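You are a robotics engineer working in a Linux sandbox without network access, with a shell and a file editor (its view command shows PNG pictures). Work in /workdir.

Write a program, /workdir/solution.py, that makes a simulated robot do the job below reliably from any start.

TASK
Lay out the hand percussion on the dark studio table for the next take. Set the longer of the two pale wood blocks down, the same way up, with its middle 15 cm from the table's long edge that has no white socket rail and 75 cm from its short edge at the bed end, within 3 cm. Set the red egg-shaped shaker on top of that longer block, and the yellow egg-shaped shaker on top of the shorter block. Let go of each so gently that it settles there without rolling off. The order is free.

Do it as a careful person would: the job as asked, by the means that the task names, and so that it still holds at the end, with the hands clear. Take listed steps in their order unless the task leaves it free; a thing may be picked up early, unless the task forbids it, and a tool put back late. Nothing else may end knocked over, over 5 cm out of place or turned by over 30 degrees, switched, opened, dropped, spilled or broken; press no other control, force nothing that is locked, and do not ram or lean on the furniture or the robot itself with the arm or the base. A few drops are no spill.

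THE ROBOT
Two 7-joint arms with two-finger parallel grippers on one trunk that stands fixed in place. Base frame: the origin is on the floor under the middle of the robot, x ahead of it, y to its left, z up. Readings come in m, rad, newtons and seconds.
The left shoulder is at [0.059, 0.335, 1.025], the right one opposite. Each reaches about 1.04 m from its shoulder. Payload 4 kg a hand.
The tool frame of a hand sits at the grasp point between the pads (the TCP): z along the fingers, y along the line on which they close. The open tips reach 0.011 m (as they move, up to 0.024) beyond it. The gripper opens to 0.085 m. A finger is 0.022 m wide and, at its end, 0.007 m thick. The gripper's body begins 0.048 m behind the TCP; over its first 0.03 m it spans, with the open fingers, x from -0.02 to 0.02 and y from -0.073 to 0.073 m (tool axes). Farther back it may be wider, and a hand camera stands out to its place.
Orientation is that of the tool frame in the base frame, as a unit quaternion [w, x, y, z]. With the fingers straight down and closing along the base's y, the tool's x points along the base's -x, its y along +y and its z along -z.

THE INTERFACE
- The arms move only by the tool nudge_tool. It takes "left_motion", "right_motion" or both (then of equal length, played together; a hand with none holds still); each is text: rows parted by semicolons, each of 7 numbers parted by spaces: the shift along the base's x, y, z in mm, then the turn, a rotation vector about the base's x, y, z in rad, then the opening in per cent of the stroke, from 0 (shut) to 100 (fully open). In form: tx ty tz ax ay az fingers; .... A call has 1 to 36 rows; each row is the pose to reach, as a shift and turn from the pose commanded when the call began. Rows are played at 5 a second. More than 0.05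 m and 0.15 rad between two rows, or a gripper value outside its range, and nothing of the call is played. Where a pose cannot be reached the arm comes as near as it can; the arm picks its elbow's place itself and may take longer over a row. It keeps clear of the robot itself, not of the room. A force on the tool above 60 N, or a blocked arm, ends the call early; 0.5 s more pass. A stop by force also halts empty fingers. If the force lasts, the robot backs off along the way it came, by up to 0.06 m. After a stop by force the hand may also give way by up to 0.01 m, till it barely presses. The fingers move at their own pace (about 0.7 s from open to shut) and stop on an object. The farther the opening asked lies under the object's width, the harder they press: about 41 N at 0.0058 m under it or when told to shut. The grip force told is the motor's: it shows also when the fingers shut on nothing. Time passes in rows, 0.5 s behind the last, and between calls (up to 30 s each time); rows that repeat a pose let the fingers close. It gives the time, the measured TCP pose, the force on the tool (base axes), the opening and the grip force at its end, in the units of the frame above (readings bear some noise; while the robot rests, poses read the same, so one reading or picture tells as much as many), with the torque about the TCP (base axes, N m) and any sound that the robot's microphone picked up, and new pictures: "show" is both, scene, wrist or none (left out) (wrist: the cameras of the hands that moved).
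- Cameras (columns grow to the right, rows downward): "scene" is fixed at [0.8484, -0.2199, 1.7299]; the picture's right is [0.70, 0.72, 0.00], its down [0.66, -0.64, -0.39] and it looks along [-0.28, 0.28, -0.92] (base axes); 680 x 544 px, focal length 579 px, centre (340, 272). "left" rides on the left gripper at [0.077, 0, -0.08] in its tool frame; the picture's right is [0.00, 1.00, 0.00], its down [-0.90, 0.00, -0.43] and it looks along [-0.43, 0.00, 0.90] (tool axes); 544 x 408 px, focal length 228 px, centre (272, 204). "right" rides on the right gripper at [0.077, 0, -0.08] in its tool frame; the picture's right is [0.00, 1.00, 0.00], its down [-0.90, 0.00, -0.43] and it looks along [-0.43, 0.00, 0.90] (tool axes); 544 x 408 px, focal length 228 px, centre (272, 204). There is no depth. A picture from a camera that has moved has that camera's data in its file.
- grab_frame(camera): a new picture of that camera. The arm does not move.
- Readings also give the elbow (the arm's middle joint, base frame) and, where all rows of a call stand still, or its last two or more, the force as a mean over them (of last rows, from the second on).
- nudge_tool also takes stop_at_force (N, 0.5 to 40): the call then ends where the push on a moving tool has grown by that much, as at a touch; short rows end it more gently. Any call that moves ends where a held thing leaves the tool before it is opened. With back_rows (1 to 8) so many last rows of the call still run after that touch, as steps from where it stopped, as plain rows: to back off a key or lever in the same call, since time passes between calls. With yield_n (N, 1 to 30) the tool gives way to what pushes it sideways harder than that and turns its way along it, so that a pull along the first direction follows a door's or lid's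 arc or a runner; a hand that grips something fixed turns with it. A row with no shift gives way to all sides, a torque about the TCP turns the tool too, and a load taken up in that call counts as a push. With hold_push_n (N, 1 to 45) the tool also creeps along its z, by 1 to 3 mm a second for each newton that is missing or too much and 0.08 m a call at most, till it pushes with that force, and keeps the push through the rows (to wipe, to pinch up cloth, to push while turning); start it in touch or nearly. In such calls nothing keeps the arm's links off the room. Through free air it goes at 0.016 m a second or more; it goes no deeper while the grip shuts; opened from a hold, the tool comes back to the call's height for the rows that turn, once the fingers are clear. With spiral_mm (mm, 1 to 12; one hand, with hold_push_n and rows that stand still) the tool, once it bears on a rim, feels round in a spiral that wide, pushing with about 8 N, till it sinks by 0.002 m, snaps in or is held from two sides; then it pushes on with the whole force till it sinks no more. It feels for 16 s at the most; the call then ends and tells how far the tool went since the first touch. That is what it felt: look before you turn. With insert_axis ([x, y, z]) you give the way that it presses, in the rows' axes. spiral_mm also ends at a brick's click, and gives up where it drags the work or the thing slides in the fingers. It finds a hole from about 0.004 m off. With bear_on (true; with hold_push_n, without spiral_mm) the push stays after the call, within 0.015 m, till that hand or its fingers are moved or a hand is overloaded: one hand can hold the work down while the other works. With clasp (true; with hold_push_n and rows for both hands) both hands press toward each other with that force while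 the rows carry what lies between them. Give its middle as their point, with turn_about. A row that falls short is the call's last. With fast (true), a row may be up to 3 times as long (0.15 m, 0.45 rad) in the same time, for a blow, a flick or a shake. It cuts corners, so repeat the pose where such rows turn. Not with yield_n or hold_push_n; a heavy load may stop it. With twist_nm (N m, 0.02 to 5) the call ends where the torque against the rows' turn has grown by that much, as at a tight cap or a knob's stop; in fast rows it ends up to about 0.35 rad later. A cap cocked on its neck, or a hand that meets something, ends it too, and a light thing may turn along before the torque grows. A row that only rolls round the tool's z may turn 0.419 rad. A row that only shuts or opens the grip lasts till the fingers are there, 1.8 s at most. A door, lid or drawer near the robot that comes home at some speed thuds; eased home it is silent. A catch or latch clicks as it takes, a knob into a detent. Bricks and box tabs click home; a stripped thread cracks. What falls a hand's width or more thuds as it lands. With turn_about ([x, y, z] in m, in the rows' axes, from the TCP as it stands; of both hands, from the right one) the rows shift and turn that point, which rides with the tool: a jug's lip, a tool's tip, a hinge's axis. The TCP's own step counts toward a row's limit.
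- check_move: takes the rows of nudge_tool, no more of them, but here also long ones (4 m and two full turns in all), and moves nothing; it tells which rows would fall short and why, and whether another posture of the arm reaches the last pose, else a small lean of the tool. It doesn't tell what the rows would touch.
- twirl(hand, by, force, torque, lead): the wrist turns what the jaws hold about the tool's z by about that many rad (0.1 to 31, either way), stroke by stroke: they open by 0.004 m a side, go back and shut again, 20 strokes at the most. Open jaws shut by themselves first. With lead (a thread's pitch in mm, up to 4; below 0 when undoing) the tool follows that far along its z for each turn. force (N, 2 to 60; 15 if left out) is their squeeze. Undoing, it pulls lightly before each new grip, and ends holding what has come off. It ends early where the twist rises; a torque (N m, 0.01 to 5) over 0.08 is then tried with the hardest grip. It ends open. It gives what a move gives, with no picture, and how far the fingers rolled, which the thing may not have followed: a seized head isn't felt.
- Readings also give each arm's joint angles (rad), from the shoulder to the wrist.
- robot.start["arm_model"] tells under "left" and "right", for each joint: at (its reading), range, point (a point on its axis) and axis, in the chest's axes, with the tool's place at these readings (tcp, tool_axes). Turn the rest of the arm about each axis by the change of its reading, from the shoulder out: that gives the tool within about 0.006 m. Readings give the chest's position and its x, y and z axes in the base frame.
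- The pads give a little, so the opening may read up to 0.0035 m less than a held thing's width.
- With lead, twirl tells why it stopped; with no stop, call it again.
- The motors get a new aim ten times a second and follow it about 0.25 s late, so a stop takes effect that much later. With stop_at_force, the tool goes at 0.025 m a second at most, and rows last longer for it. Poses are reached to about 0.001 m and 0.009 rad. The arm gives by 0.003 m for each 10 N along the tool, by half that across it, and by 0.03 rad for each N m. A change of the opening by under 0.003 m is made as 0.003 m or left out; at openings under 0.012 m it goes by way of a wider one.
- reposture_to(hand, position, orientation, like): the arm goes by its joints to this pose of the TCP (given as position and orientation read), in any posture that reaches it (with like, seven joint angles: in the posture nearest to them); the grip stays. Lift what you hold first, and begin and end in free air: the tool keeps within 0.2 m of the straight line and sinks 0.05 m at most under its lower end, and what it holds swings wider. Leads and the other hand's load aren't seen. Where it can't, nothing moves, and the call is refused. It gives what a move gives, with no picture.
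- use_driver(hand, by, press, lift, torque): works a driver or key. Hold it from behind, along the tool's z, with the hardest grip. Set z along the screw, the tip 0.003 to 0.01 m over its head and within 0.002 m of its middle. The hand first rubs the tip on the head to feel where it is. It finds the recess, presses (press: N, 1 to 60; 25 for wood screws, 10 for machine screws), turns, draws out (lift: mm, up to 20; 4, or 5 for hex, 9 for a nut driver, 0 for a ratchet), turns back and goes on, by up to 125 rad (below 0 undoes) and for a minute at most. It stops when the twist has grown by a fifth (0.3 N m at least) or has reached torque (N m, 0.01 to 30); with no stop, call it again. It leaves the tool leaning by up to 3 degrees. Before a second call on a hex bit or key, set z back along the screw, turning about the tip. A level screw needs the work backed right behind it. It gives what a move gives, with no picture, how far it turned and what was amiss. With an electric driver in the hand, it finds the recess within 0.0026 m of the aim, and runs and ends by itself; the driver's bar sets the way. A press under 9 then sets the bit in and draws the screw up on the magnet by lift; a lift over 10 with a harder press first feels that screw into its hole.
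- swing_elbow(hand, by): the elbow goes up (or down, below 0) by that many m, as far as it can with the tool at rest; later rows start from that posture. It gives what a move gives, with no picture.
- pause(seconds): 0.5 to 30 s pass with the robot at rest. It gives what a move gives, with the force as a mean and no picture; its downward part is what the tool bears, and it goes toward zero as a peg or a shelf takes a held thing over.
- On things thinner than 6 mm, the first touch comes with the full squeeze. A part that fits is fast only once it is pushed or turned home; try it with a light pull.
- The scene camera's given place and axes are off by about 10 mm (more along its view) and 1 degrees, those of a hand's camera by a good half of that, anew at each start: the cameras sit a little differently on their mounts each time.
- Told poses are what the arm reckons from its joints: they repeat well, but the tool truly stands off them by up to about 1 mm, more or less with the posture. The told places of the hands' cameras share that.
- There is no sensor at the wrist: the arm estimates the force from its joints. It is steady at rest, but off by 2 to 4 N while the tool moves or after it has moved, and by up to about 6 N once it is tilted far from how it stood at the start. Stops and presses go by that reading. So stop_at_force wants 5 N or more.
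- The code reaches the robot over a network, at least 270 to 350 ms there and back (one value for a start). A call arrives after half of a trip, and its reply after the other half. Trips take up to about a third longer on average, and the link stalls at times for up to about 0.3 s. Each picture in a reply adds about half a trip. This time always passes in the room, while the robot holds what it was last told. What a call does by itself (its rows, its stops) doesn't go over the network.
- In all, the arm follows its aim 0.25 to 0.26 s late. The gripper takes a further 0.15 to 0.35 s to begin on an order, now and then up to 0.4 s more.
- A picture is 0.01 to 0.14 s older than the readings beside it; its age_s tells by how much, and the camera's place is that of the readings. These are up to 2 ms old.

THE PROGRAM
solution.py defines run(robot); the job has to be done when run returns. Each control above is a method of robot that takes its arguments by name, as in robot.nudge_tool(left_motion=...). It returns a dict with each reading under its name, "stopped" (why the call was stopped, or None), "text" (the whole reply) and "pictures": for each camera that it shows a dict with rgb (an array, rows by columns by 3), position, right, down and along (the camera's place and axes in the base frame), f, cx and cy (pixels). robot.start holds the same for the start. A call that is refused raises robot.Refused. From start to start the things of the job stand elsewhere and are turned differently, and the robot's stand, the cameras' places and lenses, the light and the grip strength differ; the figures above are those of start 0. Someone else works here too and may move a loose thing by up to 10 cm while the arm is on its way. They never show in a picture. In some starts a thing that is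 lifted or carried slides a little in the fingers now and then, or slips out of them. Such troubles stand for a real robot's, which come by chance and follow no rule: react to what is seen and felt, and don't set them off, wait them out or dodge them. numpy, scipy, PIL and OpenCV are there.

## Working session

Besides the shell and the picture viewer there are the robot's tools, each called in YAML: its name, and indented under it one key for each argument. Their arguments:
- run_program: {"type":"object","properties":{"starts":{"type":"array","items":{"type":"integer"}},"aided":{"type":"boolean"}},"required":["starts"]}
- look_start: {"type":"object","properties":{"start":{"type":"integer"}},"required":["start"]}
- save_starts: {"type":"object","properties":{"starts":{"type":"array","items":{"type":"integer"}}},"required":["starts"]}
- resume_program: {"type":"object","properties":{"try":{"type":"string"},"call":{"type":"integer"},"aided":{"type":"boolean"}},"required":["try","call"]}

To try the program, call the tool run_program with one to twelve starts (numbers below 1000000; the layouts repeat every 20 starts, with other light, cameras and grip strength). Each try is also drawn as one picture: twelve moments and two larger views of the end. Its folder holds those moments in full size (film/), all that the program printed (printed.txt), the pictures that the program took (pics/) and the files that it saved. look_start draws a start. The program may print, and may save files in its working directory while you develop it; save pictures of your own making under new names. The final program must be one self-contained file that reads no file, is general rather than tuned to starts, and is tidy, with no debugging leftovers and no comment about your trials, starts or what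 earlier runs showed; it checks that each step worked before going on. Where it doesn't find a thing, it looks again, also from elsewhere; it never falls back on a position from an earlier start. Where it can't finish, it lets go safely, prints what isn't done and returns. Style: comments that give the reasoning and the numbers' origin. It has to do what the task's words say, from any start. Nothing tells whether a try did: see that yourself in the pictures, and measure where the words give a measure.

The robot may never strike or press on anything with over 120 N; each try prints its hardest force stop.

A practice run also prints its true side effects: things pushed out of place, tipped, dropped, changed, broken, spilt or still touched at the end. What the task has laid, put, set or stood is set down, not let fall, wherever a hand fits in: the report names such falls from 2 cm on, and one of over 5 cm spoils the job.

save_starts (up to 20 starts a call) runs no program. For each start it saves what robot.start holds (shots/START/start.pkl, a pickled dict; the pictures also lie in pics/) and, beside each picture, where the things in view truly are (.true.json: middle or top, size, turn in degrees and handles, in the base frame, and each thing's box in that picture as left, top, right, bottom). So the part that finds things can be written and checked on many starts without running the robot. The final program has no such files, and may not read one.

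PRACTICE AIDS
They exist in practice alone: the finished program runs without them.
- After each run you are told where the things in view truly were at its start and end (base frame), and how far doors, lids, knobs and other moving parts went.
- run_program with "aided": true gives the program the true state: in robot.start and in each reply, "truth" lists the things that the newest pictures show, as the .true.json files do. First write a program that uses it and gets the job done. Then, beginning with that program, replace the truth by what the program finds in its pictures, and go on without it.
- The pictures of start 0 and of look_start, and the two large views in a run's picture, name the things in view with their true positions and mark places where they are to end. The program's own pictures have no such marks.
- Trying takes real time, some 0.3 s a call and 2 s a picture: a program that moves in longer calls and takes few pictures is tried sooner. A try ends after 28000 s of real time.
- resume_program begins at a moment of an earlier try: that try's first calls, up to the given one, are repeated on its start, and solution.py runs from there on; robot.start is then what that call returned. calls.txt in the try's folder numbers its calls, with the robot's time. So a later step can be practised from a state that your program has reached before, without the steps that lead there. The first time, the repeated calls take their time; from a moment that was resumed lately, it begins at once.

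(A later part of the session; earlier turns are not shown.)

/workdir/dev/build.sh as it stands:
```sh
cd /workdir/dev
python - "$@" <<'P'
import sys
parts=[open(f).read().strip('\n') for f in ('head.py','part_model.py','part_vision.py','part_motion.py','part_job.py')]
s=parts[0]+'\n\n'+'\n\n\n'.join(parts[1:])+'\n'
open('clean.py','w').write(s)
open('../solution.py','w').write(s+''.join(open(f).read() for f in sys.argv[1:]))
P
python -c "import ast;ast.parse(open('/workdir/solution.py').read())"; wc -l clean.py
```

```bash
cd /workdir/dev && bash build.sh && wc -l clean.py && cat head.py part_model.py
```

```text
1237 clean.py
1237 clean.py
import contextlib
import itertools
import math
from dataclasses import dataclass, replace
from functools import cache, cached_property, partial

import cv2
import numpy as np
from scipy.optimize import least_squares
from scipy.spatial.transform import Rotation

# ---------------------------------------------------------------- the things and the hand

# Outer sizes in m: length, width, height.
SIZES = {"long block": (0.160, 0.060, 0.043), "short block": (0.125, 0.060, 0.043)}
EGG_SIZE = (0.042, 0.042, 0.055)
EGG_WAIST = 0.0255          # height of an egg's widest ring over its small flat foot
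LYING = math.radians(96)    # lean of an egg that rests on its side, tip a little down
BLOCKS = tuple(SIZES)
EGGS = ("red egg", "yellow egg", "blue egg")
SIDES = ("left", "right")
UP = np.array([0.0, 0.0, 1.0])


def wrap(angle, period=2 * math.pi):
    return (angle + period / 2) % period - period / 2


def egg_mesh():
    """Points on an egg about its middle: two half ellipsoids that meet at the waist."""
    radius, height = EGG_SIZE[0] / 2, EGG_SIZE[2]
    lower = 1.1 * EGG_WAIST     # the foot cuts the last tenth off the lower half
    points = []
    for a in np.linspace(-math.asin(EGG_WAIST / lower), math.pi / 2, 15):
        z = EGG_WAIST + (height - EGG_WAIST if a > 0 else lower) * math.sin(a) - height / 2
        points += [(radius * math.cos(a) * math.cos(b), radius * math.cos(a) * math.sin(b), z)
                   for b in np.arange(28) * math.tau / 28]
    return np.array(points)


EGG_MESH = egg_mesh()
# Corners of a unit box; the first four go round its top.
BOX_MESH = np.array([(x, y, z) for z in (0.5, -0.5)
                     for x, y in ((0.5, 0.5), (-0.5, 0.5), (-0.5, -0.5), (0.5, -0.5))])


@dataclass(frozen=True, eq=False)
class Thing:
    """A block or an egg. Yaw is the way of a block's length, or of a lying egg's tip."""
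    name: str
    centre: np.ndarray
    yaw: float = 0.0
    lean: float = 0.0

    @property
    def is_egg(self):
        return self.name in EGGS

    @property
    def is_round(self):
        return self.is_egg and not self.lean

    @property
    def size(self):
        return np.array(SIZES.get(self.name, EGG_SIZE))

    @property
    def mesh(self):
        return EGG_MESH if self.is_egg else BOX_MESH * self.size

    @property
    def axes(self):
        return Rotation.from_euler("ZY", [self.yaw, self.lean]).as_matrix()

    @property
    def half_height(self):
        # A lying egg rests on a slightly flattened side, 2 mm inside its radius.
        return EGG_SIZE[0] / 2 - 0.002 if self.lean else self.size[2] / 2

    @property
    def foot(self):
        return self.centre[2] - self.half_height

    @property
    def top(self):
        return self.centre[2] + self.half_height

    def world(self, points):
        return self.centre + points @ self.axes.T

    def resting(self, level, place=None):
        """The same thing with its foot on that level, and over that place if one is given."""
        x, y = (self.centre if place is None else place)[:2]
        return replace(self, centre=np.array([x, y, level + self.half_height]))

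    def bears(self, other, margin=0.0):
        """Whether this is a block with that egg on its top, so far in from the rim."""
        offset = (other.centre - self.centre) @ self.axes
        return bool(other.is_egg and not self.is_egg and abs(other.foot - self.top) < 0.005
                    and np.all(abs(offset[:2]) < self.size[:2] / 2 - margin))

    def shift_from(self, other):
        """How far the ends of this thing lie from those of the other, at most."""
        turn = abs(wrap(self.yaw - other.yaw, math.pi)) * (not self.is_round)
        return (math.dist(self.centre, other.centre)
                + (turn + abs(self.lean - other.lean)) * self.size.max() / 2)

    def distance(self, points):
        """Distance to the column under the thing's top: what a hand from above must miss."""
        d = (points - self.centre) @ Rotation.from_euler("Z", self.yaw).as_matrix()
        d = np.concatenate([abs(d[..., :2]), d[..., 2:]], -1)
        # An egg counts as a ball of its radius drawn out along its axis.
        rounding = EGG_SIZE[0] / 2 if self.is_egg else 0.0
        d = d - ((self.size[::-1] if self.lean else self.size) / 2 - rounding)
        return np.linalg.norm(np.maximum(d, 0), axis=-1) + np.minimum(d.max(-1), 0) - rounding


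def hand_boxes(opening):
    """The hand as boxes (low corner, high corner) in the tool frame, fingers first.

    Fingers and palm follow the robot's description: the tips reach 24 mm past the TCP when
    shut and 11 mm when open. The rest is the outline of the hand with a little to spare.
    """
    half, tip = opening / 2, 0.024 - 0.013 * (opening / 0.085) ** 2
    pad = ((-0.011, half, tip - 0.038), (0.011, half + 0.013, tip))
    link = ((-0.020, half, -0.090), (0.020, min(half + 0.035, 0.073), tip - 0.036))

    def mirrored(lo, hi):
        return (lo[0], -hi[1], lo[2]), (hi[0], -lo[1], hi[2])

    return np.array([pad, mirrored(*pad), link, mirrored(*link),
                     ((-0.020, -0.04, -0.090), (0.020, 0.04, -0.048)),     # palm
                     ((-0.040, -0.04, -0.200), (0.040, 0.04, -0.090)),     # wrist
                     ((-0.058, -0.02, -0.125), (-0.030, 0.02, -0.075)),    # box under the wrist
                     ((0.040, -0.02, -0.130), (0.110, 0.02, -0.075))])     # camera


def box_points(lo, hi):
    """Points on a box's faces, 10 mm apart at most: a quarter of the smallest thing's width."""
    lines = [np.linspace(a, b, math.ceil((b - a) / 0.01) + 1) for a, b in zip(lo, hi)]
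    points = np.stack(np.meshgrid(*lines), -1).reshape(-1, 3)
    return points[(np.isclose(points, lo) | np.isclose(points, hi)).any(1)]
```

```bash
cd /workdir/dev && cat part_vision.py
```

```text
# ---------------------------------------------------------------- seeing

# A true match has a quality near 1. Three quarters of an egg's plain outline also fit a small
# box, so a find has to beat that. A block that is only followed up needs less, as one with a
# side missing comes to 0.4 at most.
SURE, LIKELY = 0.82, 0.65


class View:
    """A hand camera's picture, with the camera's told pose corrected by its mount's error.

    The mount is a shift (m) and a rotation vector (rad) in the camera's own axes; None
    stands for a camera that has not been calibrated yet.
    """

    def __init__(self, shot, mount=None):
        self.shot = shot
        self.calibrated = mount is not None
        mount = mount if self.calibrated else np.zeros(6)
        picture = shot.picture
        told = np.column_stack([picture[k] for k in ("right", "down", "along")])
        self.origin = picture["position"] + told @ mount[:3]
        self.axes = told @ Rotation.from_rotvec(mount[3:]).as_matrix()
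        self.f = picture["f"]
        self.middle = np.array([picture["cx"], picture["cy"]]) - 0.5    # counts pixel centres

    def project(self, points):
        v = (points - self.origin) @ self.axes
        return self.middle + self.f * v[..., :2] / np.maximum(v[..., 2:], 0.01)

    def scale(self, point):
        """Pixels to the metre at that point."""
        return self.f / max((point - self.origin) @ self.axes[:, 2], 0.05)

    @cached_property
    def clear(self):
        """1 where the picture shows the room, 0 on its rim and where the hand is in the way."""
        mask = np.zeros(self.shot.rgb.shape[:2], np.uint8)
        mask[3:-3, 3:-3] = 1
        hand = np.zeros_like(mask)
        for part in self.shot.parts:
            pixels = self.project(self.shot.position + part @ self.shot.axes.T)
            cv2.fillConvexPoly(hand, cv2.convexHull(pixels.astype(np.int32)), 1)
        # An uncorrected mount, some 6 mm off, shifts fingers 0.08 m away by about 20 px.
        margin = 3 if self.calibrated else 20
        return mask * (1 - cv2.dilate(hand, np.ones((2 * margin + 1,) * 2, np.uint8)))

    def shows(self, pixels, name=None):
        """Whether these pixels are unhidden; a block may also lie behind an egg."""
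        seen = sample(self.clear, pixels, cv2.INTER_NEAREST) > 0
        if name in BLOCKS:
            seen &= sample(self.shot.eggs, pixels, cv2.INTER_NEAREST) == 0
        return seen


class Shot:
    """A picture, the hand that took it, and the colour maps made from it."""

    def __init__(self, side, picture, position, axes, opening, load=None):
        self.side, self.picture, self.position, self.axes = side, picture, position, axes
        # What blocks the view, as points in the tool frame: fingers, palm and any load.
        self.parts = [(lo + hi) / 2 + BOX_MESH * (hi - lo) for lo, hi in hand_boxes(opening)[:5]]
        self.parts += [] if load is None else [load]
        self.rgb = cv2.GaussianBlur(picture["rgb"].astype(np.float32), (0, 0), 0.7)

    @cached_property
    def contrast(self):
        """For each thing, a map on which it is brighter than the table and the floor.

        A block is both lighter and yellower than the table, whose glare is bluish.
        """
        r, g, b = cv2.split(self.rgb)
        return {"red egg": r - np.maximum(g, b), "yellow egg": np.minimum(r, g) - b,
                "blue egg": b - r, **dict.fromkeys(BLOCKS, 1.5 * g - b)}

    @cached_property
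    def coloured(self):
        """For each thing, where the picture has its colour; hues in degrees.

        The bands leave room for a camera's colour cast. The eggs are far more saturated than
        wood, table or bed. A block is yellowish in shade, and in the light of no hue to speak of.
        """
        hue, sat, val = cv2.split(cv2.cvtColor(self.rgb / 255, cv2.COLOR_RGB2HSV))
        wood = (abs(hue - 55) < 35) & (sat < 0.7) & (val > 0.2) | (val > 0.55) & (sat < 0.25)
        maps = {"red egg": (abs(wrap(hue - 3, 360)) < 13) & (sat > 0.55),
                "yellow egg": (abs(hue - 54) < 17) & (sat > 0.42),
                "blue egg": (abs(hue - 215) < 22) & (sat > 0.45),
                **dict.fromkeys(BLOCKS, wood)}
        return {name: m.astype(np.uint8) for name, m in maps.items()}

    @cached_property
    def eggs(self):
        """Where an egg may hide a block: strong egg colours, widened by the blur of a rim."""
        strong = self.rgb.min(2) < 0.3 * self.rgb.max(2)
        mask = np.max([self.coloured[name] for name in EGGS], 0) * strong
        mask = cv2.morphologyEx(mask, cv2.MORPH_OPEN, np.ones((7, 7), np.uint8))
        return cv2.dilate(mask, np.ones((7, 7), np.uint8))


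def sample(image, pixels, how=cv2.INTER_LINEAR):
    """The image at these pixels, 0 outside it."""
    grid = np.clip(np.atleast_2d(pixels), -9, 9999).astype(np.float32)
    values = cv2.remap(image, grid.reshape(len(grid), -1, 2), None, how)
    return values.reshape(pixels.shape[:-1] + image.shape[2:])


def outline(thing, view):
    """The silhouette that the thing would show.

    Gives points in the thing's frame, their outward normals in the picture and, for a block,
    the side that each belongs to: 0 to 3 round the block, -1 on an upright edge.
    """
    mesh = thing.mesh
    pixels = view.project(thing.world(mesh))
    hull = cv2.convexHull(pixels.astype(np.float32), returnPoints=False)[:, 0]
    inside = pixels[hull].mean(0)
    points, normals, labels = [], [], []
    for i, j in zip(hull, np.roll(hull, 1)):
        count = 2 if thing.is_egg else round(np.linalg.norm(mesh[j] - mesh[i]) / 0.005)
        normal = (pixels[j] - pixels[i])[::-1] * [1, -1]
        normal *= np.sign(normal @ (pixels[i] - inside)) / (np.linalg.norm(normal) + 1e-9)
        points += [mesh[i] + (mesh[j] - mesh[i]) * k / count for k in range(1, count)]
        normals += [normal] * (count - 1)
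        labels += [{1: i % 4, 3: j % 4}.get((j - i) % 4, -1)] * (count - 1)
    return np.array(points), np.array(normals), np.array(labels)


@dataclass(eq=False)
class Sighting:
    """A thing's outline matched to the edges of one picture."""
    thing: Thing
    view: View
    points: np.ndarray      # the unhidden part of the outline, in the thing's frame
    normals: np.ndarray
    labels: np.ndarray
    found: np.ndarray       # pixel of the edge found for each point
    sharp: np.ndarray       # whether that is a real edge
    share: float            # how much of the outline is unhidden

    def misses(self, thing=None, view=None):
        """Pixels by which the outline lies outside the edges found."""
        pixels = (view or self.view).project((thing or self.thing).world(self.points))
        return np.sum((pixels - self.found) * self.normals, 1)

    @cached_property
    def hits(self):
        """Outline points with an edge within the blur (px) and the model's error (m).

        A block's bevels blur its outline more than an egg's.
        """
        blur, error = (0.6, 0.0005) if self.thing.is_egg else (1.0, 0.0007)
        return self.sharp & (abs(self.misses()) < blur + error * self.view.scale(self.thing.centre))

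    @cached_property
    def quality(self):
        """Share of the outline that is borne out, times the share of the face in its colour."""
        thing, view = self.thing, self.view
        if self.share < 0.4:
            return 0.0
        if thing.is_egg:
            face, edges = np.vstack([self.points * k for k in (0.4, 0.6, 0.8)]), self.hits.mean()
        else:
            face = box_points(*(thing.size * [(-0.45, -0.4, 0.5), (0.45, 0.4, 0.5)]))
            # Each side counts alike, so that a wrong length shows in its missing end.
            sides = [self.hits[self.labels == k].mean() for k in range(4) if self.shows_side(k)]
            edges = (np.mean(sides) + min(sides)) / 2 if len(sides) >= 3 else 0.0
        pixels = view.project(thing.world(face))
        colour = sample(view.shot.coloured[thing.name], pixels, cv2.INTER_NEAREST)
        seen = view.shows(pixels, thing.name)
        # A highlight may bleach half of an egg's face.
        return edges * min(1.0, colour[seen].sum() / (seen.sum() + 1) * (1 + thing.is_egg))

    def on(self, level):
        """The thing slid along the line of sight till its foot is on that level.

        Blur and glare change a thing's apparent size, and so its range, but not its direction.
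        """
        sight = self.thing.centre - self.view.origin
        return self.thing.resting(
            level, self.thing.centre + sight * (level - self.thing.foot) / sight[2])

    def shows_side(self, label):
        return np.sum(self.labels == label) >= 3

    @property
    def whole(self):
        """Whether enough of it shows to know it without having seen it before."""
        return self.share > 0.7 if self.thing.is_egg else all(map(self.shows_side, range(4)))


def match(thing, view, reach):
    """Looks across the outline, reach (m) to either side, for the steepest fall in contrast."""
    points, normals, labels = outline(thing, view)
    pixels = view.project(thing.world(points))
    seen = view.shows(pixels, thing.name)
    reach = max(reach * view.scale(thing.centre), 2.0)
    steps = np.arange(-reach - 1, reach + 1.01, 0.25)
    lines = pixels[:, None] + steps[:, None] * normals[:, None]
    profile = sample(view.shot.contrast[thing.name], lines)
    fall = (profile[:, :-8] - profile[:, 8:]) * view.shows(lines[:, 4:-4], thing.name)
    best = np.argmax(fall * np.exp(-0.5 * (steps[4:-4] / reach) ** 2), 1)
    rows = np.arange(len(best))
    # 10 levels over 2 px is several times the grain; a fall at the line's end is no edge.
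    sharp = (fall[rows, best] > 10) & (best > 0) & (best < fall.shape[1] - 1)
    found = lines[rows, best + 4]
    return Sighting(thing, view, points[seen], normals[seen], labels[seen], found[seen],
                    sharp[seen], seen.mean())


def fit(thing, view, reaches=(0.014, 0.007, 0.003, 0.002)):
    """Shifts and turns the thing onto the picture's edges, searching ever more narrowly."""
    free = np.array([True, True, True, not thing.is_round])
    units = np.array([0.001, 0.001, 0.001, 0.02])     # 0.02 rad moves an end by about 1 mm

    def moved(x):
        step = np.zeros(4)
        step[free] = x * units[free]
        return replace(thing, centre=thing.centre + step[:3], yaw=thing.yaw + step[3])

    for reach in reaches:
        sighting = match(thing, view, reach)
        if sighting.sharp.sum() < 8:
            return sighting
        # The slight pull toward the start holds what a partly hidden outline leaves open.
        result = least_squares(
            lambda x: np.append(sighting.misses(moved(x))[sighting.sharp], 0.05 * x),
            np.zeros(free.sum()), loss="cauchy", f_scale=reach * view.scale(thing.centre) / 3,
            max_nfev=8)
        thing = moved(result.x)
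    return match(thing, view, reaches[-1])


def candidates(name, view, level, allowed, count=4):
    """Likely poses of a thing on that level, from a top view of the picture's contrast map.

    The best are where the thing's footprint is bright against a 12 mm band around it.
    """
    cell, half = 0.004, 150     # 1.2 m across, about all that a hand camera sees of the table
    thing = Thing(name, np.zeros(3)).resting(level)
    axis = np.arange(-half, half + 1) * cell
    x, y = np.meshgrid(view.origin[0] + axis, view.origin[1] + axis)
    height = thing.centre[2] if thing.is_egg else thing.top
    pixels = view.project(np.dstack([x, y, np.full_like(x, height)]))
    seen = view.shows(pixels, name).astype(np.float32)
    plan = sample(view.shot.contrast[name], pixels) * seen
    tint = sample(view.shot.coloured[name], pixels, cv2.INTER_NEAREST) * seen
    near = axis[abs(axis) <= thing.size[0] / 2 + 0.024]
    patch = np.dstack([*np.meshgrid(near, near), np.zeros((len(near),) * 2)])
    yaws = [0.0] if thing.is_egg else np.radians(np.arange(0, 180, 7.5))

    def mean_over(image, region):
        return cv2.filter2D(image, -1, (region / region.sum()).astype(np.float32))

    scores = []
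    for yaw in yaws:
        gap = replace(thing, yaw=yaw).distance(patch)
        inside, band = gap < -0.002, (gap > 0.002) & (gap < 0.014)
        share = mean_over(seen, inside)
        step = (mean_over(plan, inside) / (share + 0.01)
                - mean_over(plan, band) / (mean_over(seen, band) + 0.01))
        scores.append(step * mean_over(tint, inside) * (share > 0.6))
    score, best_yaw = np.max(scores, 0) * allowed(np.dstack([x, y])), np.argmax(scores, 0)
    for _ in range(count):
        i = np.unravel_index(score.argmax(), score.shape)
        if score[i] < 8:
            return
        yield replace(thing.resting(level, (x[i], y[i])), yaw=yaws[best_yaw[i]])
        score[np.hypot(x - x[i], y - y[i]) < 0.03] = 0


def search(name, view, level, slack, allowed):
    """The best whole sighting of a thing at an allowed place, or None.

    Its apparent size has to put its foot within slack of that level.
    """
    sightings = []
    for guess in candidates(name, view, level, allowed):
        poses = [fit(guess, view)]
        if guess.is_egg and view.calibrated and poses[0].quality < 0.9 < poses[0].share:
            # In full view, yet not quite the outline of a standing egg: it may have fallen over.
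            poses += [fit(replace(poses[0].thing, lean=LYING, yaw=yaw), view)
                      for yaw in np.arange(6) * math.tau / 6]
        sightings += [s for s in poses
                      if s.quality > SURE and s.whole and abs(s.thing.foot - level) < slack]
    return max(sightings, key=lambda s: s.quality, default=None)


def adjust(sightings, things, level):
    """Both cameras' mount errors, the table's height and the things' places, fitted together.

    A mount error turns with the hand while the things stay put, so views with different
    headings and tilts tell the two apart.
    """
    names = sorted({s.thing.name for s in sightings})

    def unpack(x):
        placed = {}
        for name, (dx, dy, turn) in zip(names, x[17:].reshape(-1, 3)):
            thing = things[name].resting(level + x[12], things[name].centre[:2] + [dx, dy])
            placed[name] = replace(thing, yaw=thing.yaw + turn)
        return dict(zip(SIDES, x[:12].reshape(2, 6))), level + x[12], placed

    def misses(x, sighting, mounts, placed):
        side, thing = sighting.view.shot.side, placed[sighting.thing.name]
        # A block looks the same from either end: take the end that this sighting took.
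        thing = replace(thing, yaw=sighting.thing.yaw + wrap(
            thing.yaw - sighting.thing.yaw, math.pi) * (not thing.is_egg))
        halo = x[13 + 2 * SIDES.index(side) + thing.is_egg]
        return (sighting.misses(thing, View(sighting.view.shot, mounts[side])) - halo)[sighting.hits]

    # How far each unknown may be off: the mounts by the robot's description, the table's
    # height, each camera's blur round blocks and eggs (px), then each thing's place and yaw.
    spread = np.array(([0.005] * 3 + [0.01] * 3) * 2 + [0.04] + [0.5] * 4 + [0.1] * 3 * len(names))

    def residuals(x):
        mounts, _, placed = unpack(x)
        # Neighbouring outline points share their errors, so the priors get twice their weight.
        return np.concatenate([misses(x, s, mounts, placed) for s in sightings] + [2 * x / spread])

    x = np.zeros(len(spread))
    for scale in (4.0, 1.0):    # px; the narrow second pass ignores a thing that was moved
        result = least_squares(residuals, x, loss="cauchy", f_scale=scale, x_scale=spread,
                               max_nfev=15)
        x = result.x
    return *unpack(x), float(np.median(abs(result.fun)))


@dataclass(frozen=True, eq=False)
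class Edge:
    """A straight edge of the table: a point on it and its outward normal, seen from above."""
    point: np.ndarray
    normal: np.ndarray

    @property
    def along(self):
        return np.array([-self.normal[1], self.normal[0]])

    def inside(self, places):
        """How far these places lie in from the edge."""
        return (self.point - places[..., :2]) @ self.normal


def find_edge(views, level, start, bearing, turns, span, need):
    """The first long straight change of colour met on going out from a place on the table.

    Lines are tried at these turns from the bearing, over a span to either side of the way
    out. The share `need` of a line's unhidden part has to show the change.
    """
    out, across = np.arange(0, 0.6, 0.002), np.arange(*span, 0.005)
    lines = []
    for angle in bearing + np.asarray(turns):
        way = Edge(start, np.array([math.cos(angle), math.sin(angle)]))
        places = start + out[:, None, None] * way.normal + across[:, None] * way.along
        points = np.dstack([places, np.full(places.shape[:2], level)])
        change, count = np.zeros((2, len(out) - 4, len(across)))
        for view in views:
            pixels = view.project(points)
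            # Root of the brightness: a step in the shade then counts like one in the light.
            colour, seen = np.sqrt(sample(view.shot.rgb, pixels)), view.shows(pixels)
            seen = seen[4:] & seen[:-4]
            change += np.linalg.norm(colour[4:] - colour[:-4], axis=2) * seen
            count += seen
        change /= np.maximum(count, 1)
        length = (count > 0).sum(1)
        # A step of 1 is 20 grey levels on the table: more than its grain and mottling show.
        share = (change > 1).sum(1) / np.maximum(length, 0.8 * min(len(across), 100))
        for i in np.flatnonzero(share > need):
            lines.append((out[i + 2], np.sqrt(change[i]).sum() / length[i], way.normal))
    if not lines:
        return None
    first = min(line[0] for line in lines)
    distance, _, normal = max((l for l in lines if l[0] < first + 0.016), key=lambda l: l[1])
    return Edge(start + distance * normal, normal)


def colours_beside(edge, views, level, offsets, span):
    """Hue, saturation and value seen on a strip at these offsets outward of an edge."""
    out, across = np.meshgrid(np.arange(*offsets, 0.01), np.arange(*span, 0.01))
    places = edge.point + out[..., None] * edge.normal + across[..., None] * edge.along
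    points = np.dstack([places, np.full_like(out, level)])
    colours = [sample(cv2.cvtColor(view.shot.rgb / 255, cv2.COLOR_RGB2HSV), view.project(points),
                      cv2.INTER_NEAREST)[view.shows(view.project(points))] for view in views]
    return np.vstack(colours).T
```

```bash
cd /workdir/dev && cat part_motion.py
```

```text
# ---------------------------------------------------------------- moving

STROKE = 0.085
# The hand camera in the tool frame, and a line of sight 10 degrees above its axis: that part
# of its picture is clear of the fingers.
CAMERA = np.array([0.077, 0.0, -0.08])
CLEAR_SIGHT = np.array([-0.27, 0.0, 0.96])
PLUMB = math.radians(25)    # the hand's tilt at which its camera looks straight down
# Joint angles of a waiting arm: the elbow up and the four rolling joints at mid-range.
POISED = [0.0, 0.4, 0.0, 1.55, 0.0, 0.8, 0.0]


class Snag(Exception):
    """A step did not go as planned."""


def orientation(heading, tilt):
    """Tool axes: the fingers lean toward the heading, under the camera, and close level."""
    return Rotation.from_euler("ZY", [heading, -tilt]).as_matrix() @ np.diag([1.0, -1.0, -1.0])


def raised(pose, by):
    return pose + [0, 0, by, 0, 0]


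class Arms:
    """The two arms. A pose is the TCP's x, y and z with the hand's heading and tilt."""

    def __init__(self, robot):
        self.robot, self.state = robot, dict(robot.start)
        self.grip = dict.fromkeys(SIDES, STROKE)
        self.heading, self.shoulder = {}, {}
        for side in SIDES:
            model = robot.start["arm_model"][side]
            shoulder, elbow, wrist = np.array(model["point"])[[1, 3, 5]]
            self.shoulder[side] = shoulder + robot.start["chest position"]
            self.upper_arm, self.forearm = math.dist(shoulder, elbow), math.dist(elbow, wrist)
            self.hand = math.dist(wrist, model["tcp"])
            # Headings are not wrapped but counted like the last joint's reading, so that
            # the way to heading 0 is the way to the middle of that joint's range.
            self.heading[side] = model["at"][6] * model["axis"][6][2]

    def tool(self, side):
        w, x, y, z = self.state[f"{side}_orientation"]
        position = np.array(self.state[f"{side}_position"])
        return position, Rotation.from_quat([x, y, z, w]).as_matrix()

    def pose(self, side):
        position, axes = self.tool(side)
        turn = wrap(math.atan2(axes[0, 1], -axes[1, 1]) - self.heading[side])
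        return np.array([*position, self.heading[side] + turn, math.atan2(axes[2, 0], -axes[2, 2])])

    def opening(self, side):
        return self.state[f"{side}_opening"]

    def shot(self, side, load=None):
        return Shot(side, self.state["pictures"][side], *self.tool(side), self.opening(side), load)

    def nearest(self, place):
        """The side whose shoulder and hand together are nearest to a place."""
        return min(SIDES, key=lambda side: math.dist(self.shoulder[side][:2], place[:2])
                   + math.dist(self.tool(side)[0][:2], place[:2]))

    def bearing(self, side, place):
        """The heading from the shoulder to a place: the one that the arm takes most easily."""
        x, y = place[:2] - self.shoulder[side][:2]
        return math.atan2(y, x)

    def wrist(self, side, pose):
        """Where the wrist has to be for a pose, from the shoulder."""
        return pose[:3] - self.hand * orientation(*pose[3:])[:, 2] - self.shoulder[side]

    def reaches(self, side, pose):
        """Keeps the arm 20 mm short of stretched and its last joint well off its ends."""
        return (np.linalg.norm(self.wrist(side, pose)) < self.upper_arm + self.forearm - 0.02
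                and abs(pose[3] - self.bearing(side, pose)) < math.radians(110))

    def bend(self, side, pose):
        """How far the hand points down from the forearm's line, with the elbow up.

        Near 0 two joints line up, and the wrist has to spin round to follow a small move.
        """
        wrist = self.wrist(side, pose)
        span = np.linalg.norm(wrist)
        at_wrist = math.acos((span ** 2 + self.forearm ** 2 - self.upper_arm ** 2)
                             / (2 * span * self.forearm))
        lean = pose[4] * math.cos(pose[3] - math.atan2(wrist[1], wrist[0]))
        return math.acos(-wrist[2] / span) - at_wrist - lean

    def aimed(self, side, point, height, heading=0.0, tilt=PLUMB):
        """A pose that has the camera at that height over a point, looking at it.

        If it is out of reach, the camera stays back; its wide lens still takes the point in.
        """
        axes = orientation(heading, tilt)
        sight = axes @ CLEAR_SIGHT
        pose = np.array([*(point + sight * height / sight[2] - axes @ CAMERA), heading, tilt])
        for _ in range(40):
            if not self.reaches(side, pose):
                pose[:2] += 0.02 * (self.shoulder[side][:2] - pose[:2])
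        return pose

    def call(self, control, **arguments):
        try:
            self.state.update(control(**arguments))
        except self.robot.Refused as refusal:
            raise Snag(f"a move was refused: {refusal}") from refusal
        return self.state["stopped"]

    def play(self, rows, **options):
        motions = {f"{side}_motion": "; ".join(" ".join(f"{v:.4f}" for v in row) for row in part)
                   for side, part in rows.items()}
        return self.call(self.robot.nudge_tool, **motions, **options)

    def poise(self, side, pose):
        """Brings the arm back to its waiting posture: from move to move the elbow creeps."""
        if np.max(abs(np.subtract(self.state[f"{side}_joint angles"], POISED))) > 0.4:
            x, y, z, w = Rotation.from_matrix(orientation(*pose[3:])).as_quat().tolist()
            self.call(self.robot.reposture_to, hand=side, position=pose[:3].tolist(),
                      orientation=[w, x, y, z], like=POISED)
            self.heading[side] = pose[3]

    def move(self, goals, step=0.04, look=False, touch=None):
        """Takes the hands straight to their goal poses, by `step` a row.

        Tells whether a push of `touch` newtons ended the move; any other early end is a Snag.
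        """
        starts = {side: self.pose(side) for side in goals}
        ways = {side: goals[side] - starts[side] for side in goals}
        # The steps keep a margin under a row's limits of 0.05 m and 0.15 rad.
        count = math.ceil(max(max(np.linalg.norm(way[:3]) / step, np.linalg.norm(way[3:]) / 0.125)
                              for way in ways.values()) + 1e-6)
        # A last row at rest lets the arm catch up before its picture is taken.
        shares = np.append(np.arange(1, count + 1) / count, [1.0] * look)
        parts = np.array_split(shares, math.ceil(len(shares) / 36))
        for part in parts:
            poses = {side: starts[side] + part[:, None] * ways[side] for side in goals}
            options = {"stop_at_force": touch} if touch else {}
            if look and part is parts[-1]:
                options["show"] = "wrist"
            stopped = self.play({side: [self.row(side, pose) for pose in poses[side]]
                                 for side in goals}, **options)
            for side in goals:
                self.heading[side] = poses[side][len(part) // 2, 3]
            if stopped and touch and "force" in stopped:
                return True
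            if stopped:
                raise Snag(f"a move was cut short: {stopped}")
        for side, goal in goals.items():
            # Several times the 1 mm and 0.009 rad to which the arm reaches a pose.
            if np.any(abs(self.pose(side) - goal) > [0.004] * 3 + [0.05] * 2):
                raise Snag(f"the {side} hand fell short")
        return False

    def row(self, side, pose):
        position, axes = self.tool(side)
        turn = Rotation.from_matrix(orientation(*pose[3:]) @ axes.T).as_rotvec()
        return [*(1000 * (pose[:3] - position)), *turn, 100 * self.grip[side] / STROKE]

    def fingers(self, side, opening, rows=1):
        """Opens or shuts the fingers; more rows make it gentler."""
        openings = np.linspace(self.grip[side], opening, rows + 1)[1:]
        self.grip[side] = opening
        self.play({side: [[0] * 6 + [100 * width / STROKE] for width in openings]})


# ---------------------------------------------------------------- planning

HEADINGS = np.radians(np.arange(-180, 180, 10))
TILTS = np.radians(np.arange(10, 41, 5))    # steeper, the arm is short; flatter, the wrist is low
HOVER, NEAR = 0.125, 0.06                   # heights over a grasp from which it is checked
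AMPLE = 0.015                               # room that is several times the errors of seeing


@cache
def hand_points(opening):
    return np.vstack([box_points(lo, hi) for lo, hi in hand_boxes(opening)])


def holding(thing, heading, tilt):
    """The pose that has a thing between the pads.

    The shut fingertips hang up to 24 mm under the TCP; 29 mm keeps them off what the thing
    stands on. A standing egg is taken higher, with its waist in the middle of the pads.
    """
    rise = (0.033 if thing.is_round else 0.029) - thing.half_height
    along = orientation(heading, tilt)[:, 2]
    return np.array([*(thing.centre + along * rise / along[2]), heading, tilt])


def room(points, pose, obstacles):
    """Least distance from points that ride with the tool to the obstacles, AMPLE at most."""
    points = pose[:3] + points @ orientation(*pose[3:]).T
    return min([AMPLE] + [thing.distance(points).min() for thing in obstacles
                          if math.dist(thing.centre[:2], pose[:2]) < 0.3])


@dataclass(frozen=True, eq=False)
class Grasp:
    """A hand at a thing: the opening before and after the hold, and the pose."""
    thing: Thing
    side: str
    opening: float
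    pose: np.ndarray

    @cached_property
    def load(self):
        """Points on the thing, in the tool frame."""
        thing = self.thing
        points = EGG_MESH if thing.is_egg else box_points(-thing.size / 2, thing.size / 2)
        return (thing.world(points) - self.pose[:3]) @ orientation(*self.pose[3:])

    @cached_property
    def points(self):
        return np.vstack([hand_points(self.opening), self.load])


def best_pose(arms, side, thing, headings, tilt, points, obstacles, preferred):
    """The merit and pose of the best way to hold a thing where it is, or None.

    The merit is the room around the hand, less 2 mm for each radian off the preferred heading
    and up to 6 mm for a wrist that is nearly straight.
    """
    bearing = arms.bearing(side, thing.centre)
    best = None
    for heading in sorted(bearing + wrap(headings - bearing), key=lambda h: abs(h - preferred)):
        cost = 0.002 * abs(heading - preferred)
        if best and best[0] >= AMPLE - cost:
            break
        pose = holding(thing, heading, tilt)
        if arms.reaches(side, pose) and arms.reaches(side, raised(pose, HOVER)):
            gap = room(points, pose, obstacles)
            cost += np.interp(arms.bend(side, pose), [0.0, 0.3], [0.006, 0.0])
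            # Under 3 mm, the errors of seeing may turn a gap into a touch.
            if gap > 0.003 and not (best and best[0] >= gap - cost):
                best = gap - cost, pose
    return best


def plan_release(arms, grasp, target, things):
    """The merit and pose of the best way to set a held thing down as the target, or None."""
    obstacles = [t for t in things if t.name != target.name and not t.bears(target)]
    preferred = grasp.pose[3]
    for block in things:
        if target.lean and block.bears(target):
            # A lying egg rolls across its axis: give it the block's length to do so.
            preferred += wrap(block.yaw + math.pi / 2 - preferred, math.pi)
    return best_pose(arms, grasp.side, target, grasp.pose[3] + HEADINGS, grasp.pose[4],
                     grasp.points, obstacles, preferred)


def plan_grasp(arms, thing, target, things, sides, preferred_tilt):
    """The grasp that leaves the most room at both ends of the way.

    Its tilt serves at both ends, so that the thing stays the same way up.
    """
    obstacles = [t for t in things if t.name != thing.name and not t.bears(thing)]
    headings = HEADINGS if thing.is_round else thing.yaw + np.array([0, math.pi])
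    # 13 mm to spare at each finger, or 7 mm where neighbours are close.
    openings = np.minimum(thing.size[1] + np.array([0.026, 0.014]), STROKE)
    options = []
    for side, opening, tilt in itertools.product(sides, openings, TILTS):
        pick = best_pose(arms, side, thing, headings, tilt, hand_points(opening), obstacles,
                         arms.bearing(side, thing.centre))
        grasp = pick and Grasp(thing, side, opening, pick[1])
        release = grasp and plan_release(arms, grasp, target, things)
        if release:
            # The tighter end counts most; the rest breaks ties by a millimetre or two.
            tight, wide = sorted([pick[0], release[0]])
            options.append((tight + 0.3 * wide + 0.2 * opening - 0.01 * abs(tilt - preferred_tilt)
                            - 0.01 * math.dist(thing.centre, arms.shoulder[side]), grasp))
    if not options:
        raise Snag(f"there is no room or reach to move the {thing.name}")
    return max(options, key=lambda option: option[0])[1]


def carrying_height(grasp, start, end, things):
    """The lowest TCP height at which hand and load pass from pose to pose with ample room.

    It begins 40 mm over the table, clear of leads and the like, and at 130 mm it is over an
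    egg on a block. Carried low, a thing that slips has little way to fall.
    """
    obstacles = [t for t in things if t.name != grasp.thing.name]
    for height in grasp.pose[2] + np.arange(0.04, 0.13, 0.005):
        way = np.linspace(start, end, 24)
        way[:, 2] = height
        if all(room(grasp.points, pose, obstacles) >= AMPLE for pose in way):
            break
    return height
```

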